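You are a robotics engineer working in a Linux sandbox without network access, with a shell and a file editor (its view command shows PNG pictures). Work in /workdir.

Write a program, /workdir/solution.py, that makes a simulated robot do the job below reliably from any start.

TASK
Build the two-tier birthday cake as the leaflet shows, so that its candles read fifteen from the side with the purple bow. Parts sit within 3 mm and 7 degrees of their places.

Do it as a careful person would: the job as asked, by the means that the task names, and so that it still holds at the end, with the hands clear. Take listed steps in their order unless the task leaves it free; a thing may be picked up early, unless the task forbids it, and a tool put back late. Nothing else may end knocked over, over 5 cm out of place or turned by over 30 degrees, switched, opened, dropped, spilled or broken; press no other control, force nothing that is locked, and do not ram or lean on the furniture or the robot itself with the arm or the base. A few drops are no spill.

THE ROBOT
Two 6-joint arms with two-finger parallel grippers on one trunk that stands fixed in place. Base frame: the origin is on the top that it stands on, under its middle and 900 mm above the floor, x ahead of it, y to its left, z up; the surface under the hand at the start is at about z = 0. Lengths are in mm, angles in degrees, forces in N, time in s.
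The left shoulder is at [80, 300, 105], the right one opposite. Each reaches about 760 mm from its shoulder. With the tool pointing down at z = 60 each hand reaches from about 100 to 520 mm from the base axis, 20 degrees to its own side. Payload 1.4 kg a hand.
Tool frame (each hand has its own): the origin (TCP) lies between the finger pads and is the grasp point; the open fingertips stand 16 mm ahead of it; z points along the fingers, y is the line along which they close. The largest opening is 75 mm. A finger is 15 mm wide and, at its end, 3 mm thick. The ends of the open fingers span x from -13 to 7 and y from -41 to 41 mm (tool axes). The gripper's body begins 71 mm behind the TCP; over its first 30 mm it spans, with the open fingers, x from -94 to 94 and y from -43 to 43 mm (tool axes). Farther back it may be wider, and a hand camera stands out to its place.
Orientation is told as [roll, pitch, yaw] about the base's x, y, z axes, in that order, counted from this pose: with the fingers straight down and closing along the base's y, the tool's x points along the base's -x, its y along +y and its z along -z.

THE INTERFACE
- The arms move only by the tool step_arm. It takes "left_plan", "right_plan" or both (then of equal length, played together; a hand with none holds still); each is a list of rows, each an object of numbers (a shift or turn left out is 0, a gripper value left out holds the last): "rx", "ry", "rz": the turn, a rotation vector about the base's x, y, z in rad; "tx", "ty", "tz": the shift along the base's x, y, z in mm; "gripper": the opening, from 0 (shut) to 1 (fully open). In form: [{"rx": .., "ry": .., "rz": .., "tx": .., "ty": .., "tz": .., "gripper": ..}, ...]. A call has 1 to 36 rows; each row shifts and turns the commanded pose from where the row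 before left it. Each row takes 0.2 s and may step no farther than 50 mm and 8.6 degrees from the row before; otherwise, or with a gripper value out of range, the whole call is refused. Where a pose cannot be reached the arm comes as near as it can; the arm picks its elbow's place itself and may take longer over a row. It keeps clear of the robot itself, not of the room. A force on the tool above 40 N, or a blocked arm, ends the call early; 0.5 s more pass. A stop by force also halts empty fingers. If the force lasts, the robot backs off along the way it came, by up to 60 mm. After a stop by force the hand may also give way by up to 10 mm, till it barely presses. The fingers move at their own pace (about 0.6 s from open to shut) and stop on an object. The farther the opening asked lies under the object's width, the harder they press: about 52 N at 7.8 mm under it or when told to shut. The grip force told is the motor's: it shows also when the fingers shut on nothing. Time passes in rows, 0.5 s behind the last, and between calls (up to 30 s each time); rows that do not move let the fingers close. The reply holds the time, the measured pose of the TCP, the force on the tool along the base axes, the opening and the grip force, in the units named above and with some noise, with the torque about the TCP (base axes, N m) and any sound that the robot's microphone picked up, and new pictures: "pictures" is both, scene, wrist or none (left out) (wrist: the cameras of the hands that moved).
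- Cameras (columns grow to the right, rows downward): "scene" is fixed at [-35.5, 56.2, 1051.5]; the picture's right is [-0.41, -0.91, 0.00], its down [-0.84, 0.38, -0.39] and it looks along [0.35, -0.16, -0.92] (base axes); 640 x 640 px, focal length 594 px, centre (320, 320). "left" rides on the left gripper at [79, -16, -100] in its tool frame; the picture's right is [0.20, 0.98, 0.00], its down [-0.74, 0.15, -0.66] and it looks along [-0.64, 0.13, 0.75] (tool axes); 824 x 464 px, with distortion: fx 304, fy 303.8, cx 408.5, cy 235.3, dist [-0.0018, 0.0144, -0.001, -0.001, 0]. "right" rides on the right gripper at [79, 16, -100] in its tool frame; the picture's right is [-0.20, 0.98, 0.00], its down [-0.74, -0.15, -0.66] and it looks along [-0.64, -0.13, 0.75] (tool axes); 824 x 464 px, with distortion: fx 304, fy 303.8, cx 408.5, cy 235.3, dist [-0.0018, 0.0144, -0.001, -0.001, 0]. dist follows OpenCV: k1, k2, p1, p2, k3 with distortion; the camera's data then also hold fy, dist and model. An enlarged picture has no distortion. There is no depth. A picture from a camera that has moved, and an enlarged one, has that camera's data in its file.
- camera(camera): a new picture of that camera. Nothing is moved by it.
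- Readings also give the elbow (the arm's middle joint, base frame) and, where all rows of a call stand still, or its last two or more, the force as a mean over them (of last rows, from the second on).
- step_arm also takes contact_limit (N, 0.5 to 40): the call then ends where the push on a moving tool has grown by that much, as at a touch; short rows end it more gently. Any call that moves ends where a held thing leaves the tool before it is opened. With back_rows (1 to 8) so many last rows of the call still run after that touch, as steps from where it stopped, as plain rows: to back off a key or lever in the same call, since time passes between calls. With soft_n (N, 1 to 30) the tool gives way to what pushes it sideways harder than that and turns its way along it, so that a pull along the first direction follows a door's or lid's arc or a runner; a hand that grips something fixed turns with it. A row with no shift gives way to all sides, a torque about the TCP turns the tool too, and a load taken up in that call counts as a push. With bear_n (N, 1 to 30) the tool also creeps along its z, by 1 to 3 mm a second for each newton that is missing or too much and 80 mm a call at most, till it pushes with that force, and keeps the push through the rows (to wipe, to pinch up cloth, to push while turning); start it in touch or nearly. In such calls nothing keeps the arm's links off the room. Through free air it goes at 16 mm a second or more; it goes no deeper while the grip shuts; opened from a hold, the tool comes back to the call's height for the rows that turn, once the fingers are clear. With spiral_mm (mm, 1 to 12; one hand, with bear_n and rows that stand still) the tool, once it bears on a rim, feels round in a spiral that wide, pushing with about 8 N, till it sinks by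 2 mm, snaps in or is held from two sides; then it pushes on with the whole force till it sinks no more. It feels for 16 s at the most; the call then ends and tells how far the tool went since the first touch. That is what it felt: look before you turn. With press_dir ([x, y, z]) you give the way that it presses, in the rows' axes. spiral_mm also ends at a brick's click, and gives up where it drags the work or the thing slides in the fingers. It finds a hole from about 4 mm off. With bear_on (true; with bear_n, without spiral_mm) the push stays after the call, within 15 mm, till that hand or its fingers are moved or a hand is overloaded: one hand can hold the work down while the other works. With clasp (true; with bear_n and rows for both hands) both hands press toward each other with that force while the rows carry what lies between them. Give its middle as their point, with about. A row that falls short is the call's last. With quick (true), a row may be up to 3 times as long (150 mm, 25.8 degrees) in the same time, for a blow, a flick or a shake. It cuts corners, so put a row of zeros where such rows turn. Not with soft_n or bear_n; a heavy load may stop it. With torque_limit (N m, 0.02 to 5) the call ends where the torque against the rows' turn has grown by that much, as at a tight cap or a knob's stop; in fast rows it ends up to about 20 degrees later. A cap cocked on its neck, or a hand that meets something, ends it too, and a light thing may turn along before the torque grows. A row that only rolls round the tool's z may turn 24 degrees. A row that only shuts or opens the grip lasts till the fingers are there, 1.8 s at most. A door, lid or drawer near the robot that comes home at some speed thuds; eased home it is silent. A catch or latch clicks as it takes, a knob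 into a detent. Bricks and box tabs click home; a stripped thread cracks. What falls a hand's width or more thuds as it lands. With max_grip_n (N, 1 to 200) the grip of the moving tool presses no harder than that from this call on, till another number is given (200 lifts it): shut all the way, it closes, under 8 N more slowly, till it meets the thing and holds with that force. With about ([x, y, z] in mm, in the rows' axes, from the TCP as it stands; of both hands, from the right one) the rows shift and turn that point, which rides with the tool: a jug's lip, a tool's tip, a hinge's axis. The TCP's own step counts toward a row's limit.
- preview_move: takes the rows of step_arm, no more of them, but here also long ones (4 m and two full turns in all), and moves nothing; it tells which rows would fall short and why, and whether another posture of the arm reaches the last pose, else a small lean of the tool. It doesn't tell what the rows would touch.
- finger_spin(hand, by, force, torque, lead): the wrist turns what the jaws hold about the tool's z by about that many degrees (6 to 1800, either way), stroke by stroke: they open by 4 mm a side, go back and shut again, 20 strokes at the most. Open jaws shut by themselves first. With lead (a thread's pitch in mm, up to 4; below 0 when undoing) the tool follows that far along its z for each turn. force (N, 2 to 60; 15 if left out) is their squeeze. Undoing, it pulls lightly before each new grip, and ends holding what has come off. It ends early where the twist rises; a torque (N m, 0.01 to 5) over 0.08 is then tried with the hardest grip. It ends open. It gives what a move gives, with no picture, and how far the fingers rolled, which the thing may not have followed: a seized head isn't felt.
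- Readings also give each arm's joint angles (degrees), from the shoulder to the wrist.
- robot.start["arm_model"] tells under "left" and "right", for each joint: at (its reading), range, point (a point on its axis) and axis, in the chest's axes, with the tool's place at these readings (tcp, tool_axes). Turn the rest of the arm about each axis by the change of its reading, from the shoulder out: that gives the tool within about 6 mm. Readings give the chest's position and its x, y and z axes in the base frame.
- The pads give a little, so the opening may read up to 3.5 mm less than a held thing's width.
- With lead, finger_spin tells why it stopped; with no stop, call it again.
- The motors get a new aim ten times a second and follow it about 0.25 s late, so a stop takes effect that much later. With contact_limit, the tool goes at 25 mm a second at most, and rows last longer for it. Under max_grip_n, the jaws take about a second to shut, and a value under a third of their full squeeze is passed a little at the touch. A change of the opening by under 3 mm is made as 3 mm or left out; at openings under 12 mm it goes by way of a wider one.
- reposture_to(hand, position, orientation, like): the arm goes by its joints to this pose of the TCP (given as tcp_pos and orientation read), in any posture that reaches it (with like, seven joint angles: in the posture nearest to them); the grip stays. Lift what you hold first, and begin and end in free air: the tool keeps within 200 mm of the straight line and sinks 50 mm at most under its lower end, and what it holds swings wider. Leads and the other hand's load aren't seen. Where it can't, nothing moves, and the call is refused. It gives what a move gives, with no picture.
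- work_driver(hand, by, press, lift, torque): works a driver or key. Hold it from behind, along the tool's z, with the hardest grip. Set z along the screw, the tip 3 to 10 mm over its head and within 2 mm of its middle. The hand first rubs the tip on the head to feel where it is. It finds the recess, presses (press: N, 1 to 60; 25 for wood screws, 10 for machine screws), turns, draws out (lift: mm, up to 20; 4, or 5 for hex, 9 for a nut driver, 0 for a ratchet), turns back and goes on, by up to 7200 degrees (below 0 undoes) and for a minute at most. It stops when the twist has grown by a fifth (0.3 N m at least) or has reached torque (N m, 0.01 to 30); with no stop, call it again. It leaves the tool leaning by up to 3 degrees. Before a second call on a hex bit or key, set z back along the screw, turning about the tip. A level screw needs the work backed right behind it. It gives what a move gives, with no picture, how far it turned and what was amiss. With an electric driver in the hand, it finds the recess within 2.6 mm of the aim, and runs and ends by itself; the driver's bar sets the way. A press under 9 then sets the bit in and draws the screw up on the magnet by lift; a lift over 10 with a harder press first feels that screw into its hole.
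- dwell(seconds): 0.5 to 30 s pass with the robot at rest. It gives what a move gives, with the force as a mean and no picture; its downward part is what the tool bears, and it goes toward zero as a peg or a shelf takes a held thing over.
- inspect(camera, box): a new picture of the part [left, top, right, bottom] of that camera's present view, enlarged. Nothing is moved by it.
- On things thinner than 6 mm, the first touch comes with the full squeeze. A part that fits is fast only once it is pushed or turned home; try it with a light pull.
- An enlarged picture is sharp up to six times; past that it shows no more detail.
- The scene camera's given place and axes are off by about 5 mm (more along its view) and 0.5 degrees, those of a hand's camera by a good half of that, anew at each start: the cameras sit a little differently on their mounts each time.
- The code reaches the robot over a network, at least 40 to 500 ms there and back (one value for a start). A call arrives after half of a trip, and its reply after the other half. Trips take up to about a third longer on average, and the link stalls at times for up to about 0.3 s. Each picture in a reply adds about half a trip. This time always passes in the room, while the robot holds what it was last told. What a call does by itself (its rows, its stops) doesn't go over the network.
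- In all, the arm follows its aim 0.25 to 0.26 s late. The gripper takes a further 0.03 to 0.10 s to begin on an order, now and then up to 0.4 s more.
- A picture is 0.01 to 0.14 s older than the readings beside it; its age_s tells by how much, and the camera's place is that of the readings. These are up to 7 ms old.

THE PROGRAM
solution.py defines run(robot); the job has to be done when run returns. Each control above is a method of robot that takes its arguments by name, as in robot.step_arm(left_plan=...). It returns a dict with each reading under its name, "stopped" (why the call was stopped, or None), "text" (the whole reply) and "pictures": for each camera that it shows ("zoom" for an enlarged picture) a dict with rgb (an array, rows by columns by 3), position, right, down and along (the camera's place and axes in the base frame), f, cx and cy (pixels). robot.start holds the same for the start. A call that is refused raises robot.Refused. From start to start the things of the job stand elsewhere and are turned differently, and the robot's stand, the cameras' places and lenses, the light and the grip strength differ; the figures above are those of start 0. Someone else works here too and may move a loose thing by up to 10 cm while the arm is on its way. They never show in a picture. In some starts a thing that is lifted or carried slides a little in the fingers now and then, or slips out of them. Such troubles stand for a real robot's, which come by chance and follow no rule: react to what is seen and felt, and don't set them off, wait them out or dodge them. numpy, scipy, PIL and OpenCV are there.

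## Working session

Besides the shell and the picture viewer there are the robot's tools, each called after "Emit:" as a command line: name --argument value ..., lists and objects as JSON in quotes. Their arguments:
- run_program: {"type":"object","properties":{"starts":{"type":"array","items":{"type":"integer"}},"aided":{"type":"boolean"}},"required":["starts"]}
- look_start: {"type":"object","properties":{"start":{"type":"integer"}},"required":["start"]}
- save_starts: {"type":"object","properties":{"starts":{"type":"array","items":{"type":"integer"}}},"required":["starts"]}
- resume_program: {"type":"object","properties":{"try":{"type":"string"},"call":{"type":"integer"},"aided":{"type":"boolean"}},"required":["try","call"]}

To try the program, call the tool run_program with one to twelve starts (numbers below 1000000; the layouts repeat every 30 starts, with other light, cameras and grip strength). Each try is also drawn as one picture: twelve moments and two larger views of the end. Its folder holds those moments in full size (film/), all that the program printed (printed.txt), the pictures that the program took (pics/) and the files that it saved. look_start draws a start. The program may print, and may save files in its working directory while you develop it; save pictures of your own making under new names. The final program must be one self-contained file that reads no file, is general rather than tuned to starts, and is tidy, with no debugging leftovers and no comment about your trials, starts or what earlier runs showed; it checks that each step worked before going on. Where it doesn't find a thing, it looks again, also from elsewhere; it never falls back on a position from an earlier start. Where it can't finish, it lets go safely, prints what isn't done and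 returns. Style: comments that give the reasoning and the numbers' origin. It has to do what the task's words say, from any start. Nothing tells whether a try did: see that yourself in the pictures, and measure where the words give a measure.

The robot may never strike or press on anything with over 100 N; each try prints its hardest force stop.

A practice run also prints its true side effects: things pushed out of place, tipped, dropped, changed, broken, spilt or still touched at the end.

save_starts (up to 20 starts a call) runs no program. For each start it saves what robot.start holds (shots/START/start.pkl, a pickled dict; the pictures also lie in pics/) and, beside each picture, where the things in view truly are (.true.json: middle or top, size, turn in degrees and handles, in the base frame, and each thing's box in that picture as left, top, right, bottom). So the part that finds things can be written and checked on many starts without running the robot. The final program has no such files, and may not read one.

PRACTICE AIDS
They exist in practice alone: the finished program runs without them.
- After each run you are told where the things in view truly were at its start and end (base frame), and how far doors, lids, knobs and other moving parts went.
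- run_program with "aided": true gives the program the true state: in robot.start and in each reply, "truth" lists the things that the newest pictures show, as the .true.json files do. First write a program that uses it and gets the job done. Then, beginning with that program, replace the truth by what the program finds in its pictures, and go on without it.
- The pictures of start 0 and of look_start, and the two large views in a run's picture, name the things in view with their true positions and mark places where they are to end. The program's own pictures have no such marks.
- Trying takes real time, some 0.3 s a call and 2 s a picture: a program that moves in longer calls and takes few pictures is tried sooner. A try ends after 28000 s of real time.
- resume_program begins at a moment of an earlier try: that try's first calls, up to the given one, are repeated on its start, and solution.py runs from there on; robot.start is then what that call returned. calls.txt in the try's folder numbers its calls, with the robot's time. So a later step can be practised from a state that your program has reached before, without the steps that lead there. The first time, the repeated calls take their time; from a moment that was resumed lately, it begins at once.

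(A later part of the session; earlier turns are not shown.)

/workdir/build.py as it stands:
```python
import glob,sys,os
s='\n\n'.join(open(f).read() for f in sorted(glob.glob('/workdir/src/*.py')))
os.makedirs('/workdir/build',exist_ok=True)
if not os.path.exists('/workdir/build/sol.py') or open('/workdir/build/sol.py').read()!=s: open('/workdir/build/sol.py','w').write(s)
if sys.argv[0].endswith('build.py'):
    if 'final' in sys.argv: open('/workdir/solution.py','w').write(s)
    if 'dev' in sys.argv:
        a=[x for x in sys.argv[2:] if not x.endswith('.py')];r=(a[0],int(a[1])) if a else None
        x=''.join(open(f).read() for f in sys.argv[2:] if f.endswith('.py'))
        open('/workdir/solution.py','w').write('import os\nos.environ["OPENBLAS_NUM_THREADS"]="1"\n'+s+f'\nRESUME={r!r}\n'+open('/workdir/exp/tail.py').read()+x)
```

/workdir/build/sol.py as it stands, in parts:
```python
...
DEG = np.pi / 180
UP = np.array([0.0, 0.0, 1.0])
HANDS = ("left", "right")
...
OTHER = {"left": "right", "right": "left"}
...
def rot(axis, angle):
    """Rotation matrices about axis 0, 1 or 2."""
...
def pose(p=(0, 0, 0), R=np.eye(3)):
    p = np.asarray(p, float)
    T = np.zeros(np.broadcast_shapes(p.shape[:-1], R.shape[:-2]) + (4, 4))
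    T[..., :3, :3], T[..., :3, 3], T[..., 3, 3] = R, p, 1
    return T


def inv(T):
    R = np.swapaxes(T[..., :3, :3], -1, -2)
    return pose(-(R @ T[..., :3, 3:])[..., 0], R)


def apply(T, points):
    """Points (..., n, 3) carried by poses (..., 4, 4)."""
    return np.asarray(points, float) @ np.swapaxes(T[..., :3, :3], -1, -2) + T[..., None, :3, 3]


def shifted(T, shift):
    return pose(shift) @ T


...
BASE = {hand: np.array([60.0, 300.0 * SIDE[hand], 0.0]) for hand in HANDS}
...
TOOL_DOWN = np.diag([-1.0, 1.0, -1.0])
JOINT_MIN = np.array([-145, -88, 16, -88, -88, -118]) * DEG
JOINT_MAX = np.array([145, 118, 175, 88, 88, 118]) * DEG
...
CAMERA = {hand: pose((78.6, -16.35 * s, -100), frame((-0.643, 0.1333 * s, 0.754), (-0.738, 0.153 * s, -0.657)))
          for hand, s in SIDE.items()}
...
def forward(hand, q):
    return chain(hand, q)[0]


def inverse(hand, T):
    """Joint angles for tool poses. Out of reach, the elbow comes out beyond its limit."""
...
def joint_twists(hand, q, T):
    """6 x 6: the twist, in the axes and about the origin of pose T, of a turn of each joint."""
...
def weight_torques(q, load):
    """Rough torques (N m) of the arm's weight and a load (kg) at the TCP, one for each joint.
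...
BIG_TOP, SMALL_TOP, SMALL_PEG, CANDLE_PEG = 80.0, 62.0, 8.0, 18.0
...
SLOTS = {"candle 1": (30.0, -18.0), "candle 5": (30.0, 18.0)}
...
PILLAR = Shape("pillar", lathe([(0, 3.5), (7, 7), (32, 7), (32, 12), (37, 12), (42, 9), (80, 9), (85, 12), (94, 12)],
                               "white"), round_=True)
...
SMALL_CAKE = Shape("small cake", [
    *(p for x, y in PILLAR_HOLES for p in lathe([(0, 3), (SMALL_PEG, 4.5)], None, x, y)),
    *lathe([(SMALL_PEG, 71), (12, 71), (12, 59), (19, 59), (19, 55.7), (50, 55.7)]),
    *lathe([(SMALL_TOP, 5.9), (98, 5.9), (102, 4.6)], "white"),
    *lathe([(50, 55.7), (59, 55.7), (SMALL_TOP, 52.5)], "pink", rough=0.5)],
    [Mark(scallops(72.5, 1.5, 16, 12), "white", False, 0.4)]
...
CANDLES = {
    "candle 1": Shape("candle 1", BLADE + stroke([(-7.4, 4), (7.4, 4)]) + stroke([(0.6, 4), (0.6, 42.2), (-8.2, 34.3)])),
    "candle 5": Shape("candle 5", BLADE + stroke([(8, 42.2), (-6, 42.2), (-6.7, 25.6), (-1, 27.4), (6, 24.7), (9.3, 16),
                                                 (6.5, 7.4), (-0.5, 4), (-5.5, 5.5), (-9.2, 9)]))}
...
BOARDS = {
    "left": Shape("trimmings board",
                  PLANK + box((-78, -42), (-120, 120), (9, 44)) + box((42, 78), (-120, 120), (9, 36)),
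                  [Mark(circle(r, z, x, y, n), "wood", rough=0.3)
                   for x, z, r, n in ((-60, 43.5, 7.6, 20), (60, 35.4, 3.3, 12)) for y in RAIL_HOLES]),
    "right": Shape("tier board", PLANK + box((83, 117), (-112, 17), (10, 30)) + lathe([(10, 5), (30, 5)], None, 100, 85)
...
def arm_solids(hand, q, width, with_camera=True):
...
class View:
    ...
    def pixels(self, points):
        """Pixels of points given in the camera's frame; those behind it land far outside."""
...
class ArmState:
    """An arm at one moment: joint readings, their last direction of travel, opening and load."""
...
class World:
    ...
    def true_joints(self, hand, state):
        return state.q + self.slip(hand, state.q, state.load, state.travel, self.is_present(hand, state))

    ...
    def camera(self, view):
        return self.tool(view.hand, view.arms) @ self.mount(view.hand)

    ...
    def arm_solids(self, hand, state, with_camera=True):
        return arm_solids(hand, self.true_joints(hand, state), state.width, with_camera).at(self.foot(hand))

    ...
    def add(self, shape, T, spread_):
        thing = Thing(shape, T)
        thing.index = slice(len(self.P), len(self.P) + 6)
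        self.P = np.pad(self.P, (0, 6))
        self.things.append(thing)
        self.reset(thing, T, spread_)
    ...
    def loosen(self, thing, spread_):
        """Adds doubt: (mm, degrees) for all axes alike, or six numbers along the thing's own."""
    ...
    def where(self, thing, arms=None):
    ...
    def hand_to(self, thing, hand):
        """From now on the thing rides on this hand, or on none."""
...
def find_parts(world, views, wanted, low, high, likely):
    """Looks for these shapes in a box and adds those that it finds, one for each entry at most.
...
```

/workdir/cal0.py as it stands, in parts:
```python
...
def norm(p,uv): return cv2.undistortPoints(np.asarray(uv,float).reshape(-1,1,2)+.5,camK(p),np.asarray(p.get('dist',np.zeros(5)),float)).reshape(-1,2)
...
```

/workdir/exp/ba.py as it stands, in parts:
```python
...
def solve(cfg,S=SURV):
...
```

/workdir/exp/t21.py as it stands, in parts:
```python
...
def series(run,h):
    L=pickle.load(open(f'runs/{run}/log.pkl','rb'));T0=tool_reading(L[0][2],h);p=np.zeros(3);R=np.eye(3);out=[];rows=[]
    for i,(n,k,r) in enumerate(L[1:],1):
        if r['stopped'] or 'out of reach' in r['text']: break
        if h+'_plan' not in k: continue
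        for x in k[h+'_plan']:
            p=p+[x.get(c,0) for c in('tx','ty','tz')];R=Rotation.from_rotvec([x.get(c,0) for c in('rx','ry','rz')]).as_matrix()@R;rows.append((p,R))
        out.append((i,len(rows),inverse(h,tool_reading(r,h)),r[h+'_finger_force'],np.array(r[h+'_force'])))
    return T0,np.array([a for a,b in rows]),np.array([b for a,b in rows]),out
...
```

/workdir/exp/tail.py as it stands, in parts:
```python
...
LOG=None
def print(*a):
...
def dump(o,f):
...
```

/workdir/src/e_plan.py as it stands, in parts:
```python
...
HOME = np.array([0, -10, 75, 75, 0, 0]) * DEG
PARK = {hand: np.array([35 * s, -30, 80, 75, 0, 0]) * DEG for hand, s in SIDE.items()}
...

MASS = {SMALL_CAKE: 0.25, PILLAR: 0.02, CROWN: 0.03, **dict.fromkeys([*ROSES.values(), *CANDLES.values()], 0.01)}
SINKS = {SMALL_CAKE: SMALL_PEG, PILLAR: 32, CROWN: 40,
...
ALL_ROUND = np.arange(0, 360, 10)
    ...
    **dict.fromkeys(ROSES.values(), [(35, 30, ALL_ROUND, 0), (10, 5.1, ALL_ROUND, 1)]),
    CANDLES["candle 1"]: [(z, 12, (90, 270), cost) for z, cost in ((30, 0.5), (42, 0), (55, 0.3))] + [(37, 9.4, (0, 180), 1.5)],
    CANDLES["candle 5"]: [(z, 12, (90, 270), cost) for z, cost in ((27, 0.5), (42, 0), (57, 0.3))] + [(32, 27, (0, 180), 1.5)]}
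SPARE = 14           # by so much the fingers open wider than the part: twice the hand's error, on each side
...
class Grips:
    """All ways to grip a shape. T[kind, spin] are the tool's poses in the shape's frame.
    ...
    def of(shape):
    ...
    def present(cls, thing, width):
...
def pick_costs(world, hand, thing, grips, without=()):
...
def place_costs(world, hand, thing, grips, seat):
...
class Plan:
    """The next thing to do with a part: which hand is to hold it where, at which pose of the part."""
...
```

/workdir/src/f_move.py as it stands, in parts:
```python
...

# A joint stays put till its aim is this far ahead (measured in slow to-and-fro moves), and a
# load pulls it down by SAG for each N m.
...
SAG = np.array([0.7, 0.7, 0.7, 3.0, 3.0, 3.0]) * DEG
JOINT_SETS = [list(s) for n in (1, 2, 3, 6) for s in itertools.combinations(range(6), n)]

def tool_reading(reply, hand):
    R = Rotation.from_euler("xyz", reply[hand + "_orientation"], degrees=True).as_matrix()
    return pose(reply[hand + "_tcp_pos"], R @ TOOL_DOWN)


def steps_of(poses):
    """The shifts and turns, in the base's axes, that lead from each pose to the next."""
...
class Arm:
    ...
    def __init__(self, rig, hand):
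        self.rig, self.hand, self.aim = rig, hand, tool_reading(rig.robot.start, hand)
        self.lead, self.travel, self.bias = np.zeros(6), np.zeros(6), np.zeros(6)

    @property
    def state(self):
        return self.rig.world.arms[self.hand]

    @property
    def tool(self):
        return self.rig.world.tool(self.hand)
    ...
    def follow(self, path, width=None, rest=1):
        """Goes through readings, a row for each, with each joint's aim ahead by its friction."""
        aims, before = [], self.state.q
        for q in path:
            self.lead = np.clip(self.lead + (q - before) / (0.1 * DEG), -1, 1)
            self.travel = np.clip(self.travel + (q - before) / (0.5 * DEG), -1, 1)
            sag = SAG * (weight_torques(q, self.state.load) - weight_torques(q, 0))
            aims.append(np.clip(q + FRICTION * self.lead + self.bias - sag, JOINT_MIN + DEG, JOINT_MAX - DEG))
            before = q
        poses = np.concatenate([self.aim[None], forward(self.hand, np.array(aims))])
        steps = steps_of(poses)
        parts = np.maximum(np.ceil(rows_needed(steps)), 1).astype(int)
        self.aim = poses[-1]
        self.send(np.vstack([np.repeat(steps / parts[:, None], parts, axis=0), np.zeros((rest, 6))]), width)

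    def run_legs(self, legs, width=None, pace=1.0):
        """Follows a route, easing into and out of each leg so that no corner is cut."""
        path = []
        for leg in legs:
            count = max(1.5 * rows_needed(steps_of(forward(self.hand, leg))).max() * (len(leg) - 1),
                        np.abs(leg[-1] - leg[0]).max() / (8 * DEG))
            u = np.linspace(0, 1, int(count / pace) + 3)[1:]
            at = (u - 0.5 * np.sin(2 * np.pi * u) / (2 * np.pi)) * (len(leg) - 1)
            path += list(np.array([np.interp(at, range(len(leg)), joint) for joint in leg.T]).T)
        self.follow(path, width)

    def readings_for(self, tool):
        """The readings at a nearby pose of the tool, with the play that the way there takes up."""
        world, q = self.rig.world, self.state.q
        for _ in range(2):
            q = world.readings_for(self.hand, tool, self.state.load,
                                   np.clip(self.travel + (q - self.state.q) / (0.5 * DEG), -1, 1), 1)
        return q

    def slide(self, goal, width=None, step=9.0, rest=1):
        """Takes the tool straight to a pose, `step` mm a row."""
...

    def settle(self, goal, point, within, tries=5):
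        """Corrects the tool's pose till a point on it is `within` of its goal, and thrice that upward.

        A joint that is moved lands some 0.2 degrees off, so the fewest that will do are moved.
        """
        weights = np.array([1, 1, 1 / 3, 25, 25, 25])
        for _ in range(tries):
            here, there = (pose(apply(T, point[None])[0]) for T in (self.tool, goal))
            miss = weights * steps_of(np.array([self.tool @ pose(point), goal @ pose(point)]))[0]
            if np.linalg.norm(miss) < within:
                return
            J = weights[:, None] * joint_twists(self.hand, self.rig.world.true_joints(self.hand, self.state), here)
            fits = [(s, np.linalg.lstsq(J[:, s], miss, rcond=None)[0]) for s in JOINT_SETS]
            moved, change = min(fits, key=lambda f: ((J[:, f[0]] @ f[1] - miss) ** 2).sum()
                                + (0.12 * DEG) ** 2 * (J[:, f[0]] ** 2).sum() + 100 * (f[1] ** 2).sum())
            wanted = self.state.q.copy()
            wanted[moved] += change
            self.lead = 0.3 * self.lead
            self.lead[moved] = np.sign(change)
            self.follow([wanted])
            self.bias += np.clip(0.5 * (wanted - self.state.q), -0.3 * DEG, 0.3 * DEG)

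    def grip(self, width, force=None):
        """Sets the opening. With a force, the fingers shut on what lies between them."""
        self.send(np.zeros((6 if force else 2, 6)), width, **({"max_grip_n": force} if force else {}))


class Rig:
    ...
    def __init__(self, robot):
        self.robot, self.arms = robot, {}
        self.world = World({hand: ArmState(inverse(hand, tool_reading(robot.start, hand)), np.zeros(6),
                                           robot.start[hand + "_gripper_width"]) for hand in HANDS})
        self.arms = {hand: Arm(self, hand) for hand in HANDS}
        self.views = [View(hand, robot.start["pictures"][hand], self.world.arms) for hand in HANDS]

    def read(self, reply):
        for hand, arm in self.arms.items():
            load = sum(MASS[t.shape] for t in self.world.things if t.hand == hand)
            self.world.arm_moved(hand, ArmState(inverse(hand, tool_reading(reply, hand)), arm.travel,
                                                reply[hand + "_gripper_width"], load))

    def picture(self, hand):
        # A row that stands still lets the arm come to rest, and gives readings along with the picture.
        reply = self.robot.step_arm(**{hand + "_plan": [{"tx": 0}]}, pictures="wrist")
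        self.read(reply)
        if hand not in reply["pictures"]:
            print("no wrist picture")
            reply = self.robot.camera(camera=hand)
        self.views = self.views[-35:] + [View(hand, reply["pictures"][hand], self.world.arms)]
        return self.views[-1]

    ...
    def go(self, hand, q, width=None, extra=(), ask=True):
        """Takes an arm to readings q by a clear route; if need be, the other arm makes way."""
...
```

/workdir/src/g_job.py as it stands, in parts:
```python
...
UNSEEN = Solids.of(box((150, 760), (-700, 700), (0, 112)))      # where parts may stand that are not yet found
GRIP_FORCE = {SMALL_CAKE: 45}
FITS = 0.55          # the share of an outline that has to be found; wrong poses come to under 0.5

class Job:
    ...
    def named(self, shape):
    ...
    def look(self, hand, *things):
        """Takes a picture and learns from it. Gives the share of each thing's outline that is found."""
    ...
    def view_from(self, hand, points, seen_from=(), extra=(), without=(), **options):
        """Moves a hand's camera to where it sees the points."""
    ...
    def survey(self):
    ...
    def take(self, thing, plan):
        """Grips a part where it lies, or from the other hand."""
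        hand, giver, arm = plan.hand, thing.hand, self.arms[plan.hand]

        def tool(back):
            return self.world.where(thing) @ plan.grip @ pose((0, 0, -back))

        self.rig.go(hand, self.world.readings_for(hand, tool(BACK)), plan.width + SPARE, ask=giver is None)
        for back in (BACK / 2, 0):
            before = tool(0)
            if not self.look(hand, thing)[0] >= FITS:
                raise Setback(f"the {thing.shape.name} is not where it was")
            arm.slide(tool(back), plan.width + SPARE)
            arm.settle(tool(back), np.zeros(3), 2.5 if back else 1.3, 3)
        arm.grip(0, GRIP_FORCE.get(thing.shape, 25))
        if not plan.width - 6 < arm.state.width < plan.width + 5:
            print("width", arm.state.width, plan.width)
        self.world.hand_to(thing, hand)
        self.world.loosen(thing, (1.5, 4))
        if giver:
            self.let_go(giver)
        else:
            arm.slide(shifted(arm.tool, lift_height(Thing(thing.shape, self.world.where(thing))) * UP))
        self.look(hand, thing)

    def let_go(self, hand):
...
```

```bash
cd /workdir && python3 - <<'E'
p='src/f_move.py';s=open(p).read()
a=s.index('# A joint stays put');b=s.index('JOINT_SETS')
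s=s[:a]+'''# Measured by comparing aims with readings: a joint yields by SAG for each N m that its motor does
# not expect, and stays put till its aim is ahead by FRICTION and 18 % of what its load would yield.
SAG = np.array([0.7, 0.7, 0.7, 1.8, 5.7, 5.7]) * DEG
FRICTION = np.array([0.35, 0.25, 0.28, 0.65, 0.6, 0.66]) * DEG
'''+s[b:]
s=s.replace('''        self.lead, self.travel, self.bias = np.zeros(6), np.zeros(6), np.zeros(6)

    @property
    def state''','''        self.lead, self.travel, self.bias = np.zeros(6), np.zeros(6), np.zeros(6)

    @property
    def load(self):
        return sum(MASS[t.shape] for t in self.rig.world.things if t.hand == self.hand)

    @property
    def state''')
s=s.replace('''            sag = SAG * (weight_torques(q, self.state.load) - weight_torques(q, 0))
            aims.append(np.clip(q + FRICTION * self.lead + self.bias - sag, JOINT_MIN + DEG, JOINT_MAX - DEG))
''','''            weight = weight_torques(q, self.load)
            friction = FRICTION + 0.18 * SAG * np.abs(weight) + self.bias
            aim = q + friction * self.lead - SAG * (weight - 0.96 * weight_torques(q, 0))
            aims.append(np.clip(aim, JOINT_MIN + DEG, JOINT_MAX - DEG))
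''')
s=s.replace('''        path = []
        for leg in legs:''','''        path, self.bias = [], np.zeros(6)
        for leg in legs:''')
s=s.replace("world.readings_for(self.hand, tool, self.state.load,","world.readings_for(self.hand, tool, self.load,")
a=s.index('    def settle');b=s.index('    def grip(')
s=s[:a]+'''    def shift_joints(self, change):
        """Moves some joints a little. The others are eased off their friction, so that they stay."""
        wanted, moved = self.state.q + change, change != 0
        self.lead = np.where(moved, np.sign(change), 0.3 * self.lead)
        self.follow([wanted])
        return (wanted - self.state.q) * np.sign(change)

    def effects(self, point):
        """6 x 6: how each joint shifts a point of the tool and turns the tool, in the base's axes."""
        return joint_twists(self.hand, self.rig.world.true_joints(self.hand, self.state), pose(apply(self.tool, point[None])[0]))

    def settle(self, goal, point, weights, within, tries):
        """Corrects the tool's pose till the weighted miss of a point on it is `within` of its goal.

        A joint that is moved lands some 0.2 degrees off, so the fewest that will do are moved.
        """
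        for left in range(tries, -1, -1):
            miss = weights @ steps_of(np.array([self.tool @ pose(point), goal @ pose(point)]))[0]
            if np.linalg.norm(miss) < within or not left:
                return np.linalg.norm(miss)
            J, changes = weights @ self.effects(point), np.zeros((len(JOINT_SETS), 6))
            for change, joints in zip(changes, JOINT_SETS):
                change[joints] = np.linalg.solve(J[:, joints].T @ J[:, joints] + 100 * np.eye(len(joints)), J[:, joints].T @ miss)
            expected = ((changes @ J.T - miss) ** 2).sum(1) + (0.12 * DEG) ** 2 * (changes != 0) @ (J ** 2).sum(0)
            short = self.shift_joints(changes[expected.argmin()])
            self.bias = np.clip(self.bias + 0.5 * short, -0.4 * DEG, 0.5 * DEG)

'''+s[b:]
s=s.replace('''            load = sum(MASS[t.shape] for t in self.world.things if t.hand == hand)
''','').replace('''reply[hand + "_gripper_width"], load))''','''reply[hand + "_gripper_width"], arm.load))''')
s=s.replace('''        if hand not in reply["pictures"]:
            print("no wrist picture")
            reply = self.robot.camera(camera=hand)
''','')
open(p,'w').write(s)
p='src/e_plan.py';s=open(p).read()
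s=s.replace("SMALL_CAKE: 0.25","SMALL_CAKE: 0.46");open(p,'w').write(s)
p='src/g_job.py';s=open(p).read()
s=s.replace("GRIP_FORCE = {SMALL_CAKE: 45}","GRIP_FORCE = {SMALL_CAKE: 10}")
s=s.replace("arm.settle(tool(back), np.zeros(3), 2.5 if back else 1.3, 3)","arm.settle(tool(back), np.zeros(3), np.diag([1, 1, 0.7, 25, 25, 25]), 2.5 if back else 1.5, 3)")
s=s.replace("if not self.look(hand, thing)[0] >= FITS:","if not self.look(hand, thing)[0] >= 0.45:").replace("FITS = 0.55","FITS = 0.45")
open(p,'w').write(s)
E
cat > exp/x2.py <<'E'

def zoom(job,h,P,half=45):
    v=job.rig.picture(h);u=v.pixels(apply(inv(job.world.camera(v)),P[None]))[0];u=np.clip(u,half,v.size-half-1)
    LOG.inspect(camera=h,box=[int(u[0]-half),int(u[1]-half),int(u[0]+half),int(u[1]+half)]);dump(job.world,f'w{len(LOG.L)-1}.pkl')
def rd(tag,h):
    r=LOG.L[-1][2];print(tag,r[h+'_tcp_pos'],r[h+'_force'],r[h+'_gripper_width'],r[h+'_finger_force'],[(t['centre'],t['tilt'],t['yaw']) for t in r.get('truth',[]) if 'cake' in t['name'] and 'pink' in t['name']])
def direct(job,th,h,seat=None):
    w=job.world;g=Grips.of(th.shape);c=pick_costs(w,h,th,g)
    c=c+(place_costs(w,h,th,g,seat).min(1)[:,None] if seat is not None else 1.2*(1+g.T[...,2,2]))
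    k=np.unravel_index(c.argmin(),c.shape);print('cost',c.min(),'lean',np.arccos(-g.T[k][2,2])/DEG,g.width[k[0]]);return Plan(c.min(),h,g.T[k],g.width[k[0]],th.T)
def _run(robot):
    s=int(os.getcwd().split('start')[-1])
    if s==3:
        rng=np.random.default_rng(0);out=[]
        for it in range(420):
            h=HANDS[it%2];q=rng.uniform([-140,-70,95,-86,-86,-116],[140,50,172,86,86,116])*DEG
            if it%3: q[0]*=.3
            T=forward(h,q)
            while not 30<T[2,3]<330 or np.hypot(*(T[:2,3]-BASE[h][:2]))>300:
                q=rng.uniform([-140,-70,95,-86,-86,-116],[140,50,172,86,86,116])*DEG;q[0]*=.3 if it%3 else 1;T=forward(h,q)
            q0=inverse(h,tool_reading(robot.start,h));mid=np.r_[q[0],HOME[1:]]
            Q=np.vstack([np.linspace(q0,HOME,3),np.linspace(HOME,mid,5)[1:],np.linspace(mid,q,30)[1:]]);st=steps_of(forward(h,Q))
            rows=[dict(zip(("tx","ty","tz","rx","ry","rz"),map(float,x))) for x in st]
            try: out.append((h,Q[1:],LOG.r.preview_move(**{h+'_plan':rows})['text']))
            except Exception as e: out.append((h,Q[1:],'ERR '+str(e)))
        pickle.dump(out,open('pv.pkl','wb'));return
    job=Job(robot);job.survey();w=job.world;sm=job.named(SMALL_CAKE)[0];rig=job.rig
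    if s==32:
        for h in HANDS:
            o=OTHER[h];eyes=[];P=BASE[o]+np.array([(0,0,50),(0,100,30),(0,-100,30),(0,0,130)])
            for k in range(3):
                if job.view_from(h,P,eyes,[UNSEEN],distance=(300,420),rise=(10,70),without=()): job.look(h);eyes.append(w.camera(rig.views[-1])[:3,3]);dump((w,rig.views[-1]),f'v{h}{k}.pkl')
            rig.go(h,PARK[h],extra=[UNSEEN])
        r=LOG.L[-1][2];T=forward('left',HOME);e=Rotation.from_matrix(T[:3,:3]@TOOL_DOWN).as_euler('xyz',degrees=True)
        r=LOG.reposture_to(hand='left',position=T[:3,3].tolist(),orientation=e.tolist());print(r['text'],(inverse('left',tool_reading(r,'left'))-HOME)/DEG)
        rig.read(r);job.arms['left'].aim=T;rig.go('left',PARK['left']);print((job.arms['left'].state.q-PARK['left'])/DEG)
    if s in (1,5,6):
        GRIP_FORCE[SMALL_CAKE]={1:12,5:13.5,6:15}[s];h='right';arm=job.arms[h];T0=sm.T.copy();p=direct(job,sm,h);job.take(sm,p);rd('lifted',h)
        arm.slide(shifted(arm.tool,(0,110,95)),step=15,rest=3);job.look(h,sm);rd('aside',h)
        for tgt,rise in ((T0[:3,3],(30,70)),(w.where(sm)[:3,3],(-5,5))):
            if job.view_from('left',tgt+np.array([(40,40,0),(-40,-40,0),(0,0,0.)]),rise=rise,without=[sm],distance=(200,380)): job.look('left',sm);zoom(job,'left',tgt,100)
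        LOG.dwell(seconds=25);job.look(h,sm);rd('dwelt',h);rig.go('left',PARK['left'])
        arm.slide(shifted(T0,25*UP)@inv(sm.T),step=15);arm.slide(T0@inv(sm.T));w.hand_to(sm,None);job.let_go(h);job.look(h,sm);rd('end',h)
    if s==9:
        ps=find_parts(w,rig.views,[PILLAR]*4,(250,150,6),(450,400,100),np.eye(3)[None]);th=min(ps,key=lambda t:t.T[1,3]);h='left';arm=job.arms[h]
        job.take(th,direct(job,th,h));seat=job.cake.T@pose((0,0,80));c=place_costs(w,h,th,Grips.present(th,24),shifted(seat,3*UP))[0];seat=seat@pose(R=rot(2,ALL_ROUND[c.argmin()]*DEG))
        rig.go(h,w.readings_for(h,shifted(seat,25*UP)@inv(th.T)))
        for d in (3,-10,-20,-30): arm.slide(shifted(seat,d*UP)@inv(th.T),step=3,rest=4);job.look(h,th);rd(f'press {d}',h)
        arm.slide(shifted(seat,30*UP)@inv(th.T));job.look(h,th);rd('end',h)
    if s in (10,11,12,18,20,24):
        B=job.named(BOARDS['right'])[0].T;name='candle 1' if s in(10,12,20) else 'candle 5';cs=[]
        for n,y in (('candle 1',-85),('candle 5',-10)):
            cs.append(w.add(CANDLES[n],B@pose((100,y,12)),(1.5,2)))
        th=cs[name=='candle 5'];h='right';arm=job.arms[h];seat=lambda: sm.T@pose((*SLOTS[name],SMALL_TOP-CANDLE_PEG))
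        job.take(th,direct(job,th,h,seat()));tool=lambda ht,o=(0,0): seat()@pose((*o,ht))@inv(th.T);tip=lambda:th.T[:3,3]
        off=lambda:(inv(seat())@w.where(th))[:3,3]-(0,0,18)
        rig.go(h,w.readings_for(h,tool(36)))
        states=[w.arm_solids(h,ArmState(w.readings_for(h,tool(k)),0,20)) for k in (36,0)]
        seen=job.view_from('left',apply(shifted(seat(),22*UP),th.shape.skin),[apply(tool(0),CAMERA[h][None,:3,3])[0]],states,[th],rise=(15,50),distance=(190,380))
        def both():
            for x in (['left'] if seen else [])+[h]: job.look(x,sm,th)
        w.loosen(th,(1,3));both()
        if seen: zoom(job,'left',w.where(th)[:3,3],30)
        zoom(job,h,w.where(th)[:3,3],40)
        trials=[(0,0),(1.5,0),(-1.5,0),(0,1.5),(0,-1.5),(2.5,0),(0,2.5),(-2.5,0),(0,-2.5)] if s<15 else [(3,0),(0,3),(-3,0),(0,-3),(2,2)]
        for o in trials:
            arm.slide(tool(23,o));both();c=arm.effects(tip())[:3,1];Wt=np.diag([1,1,.3,20,20,20]);Wt[:2,2]=-c[:2]/c[2];n=len(LOG.L)
            m=arm.settle(shifted(tool(18,o),4*c/c[2]),tip(),Wt,.7,8);a=off();n=len(LOG.L)-n
            arm.shift_joints(np.eye(6)[1]*-(a[2]+6)/c[2]);b=off()
            print('trial',o,'miss %.1f n%d'%(m,n),a.round(1),'->',b.round(1),LOG.L[-1][2]['right_force'],'slope',(c/c[2]).round(2))
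            if s>15 and b[2]>-3:
                r=LOG.step_arm(right_plan=[{'tx':0}]*3,bear_n={18:3,20:5,24:2}[s],spiral_mm=5,press_dir=[0,0,-1]);rig.read(r)
                print('  spiral',off().round(1),r['right_force'],[l for l in r['text'].split('\n') if not l.startswith(('left_','right_','time','chest'))],r['time']);arm.aim=tool_reading(r,h);arm.lead*=0
                arm.slide(shifted(arm.tool,22*UP));w.loosen(th,(1,3))
            elif o==(0,0):
                arm.slide(tool(-2),step=5);print('  down',off().round(1),LOG.L[-1][2]['right_force']);both()
            w.loosen(th,(.3,1))
        arm.slide(tool(30));both()
E
python3 build.py dev exp/x2.py
```

```text
(no output)
```

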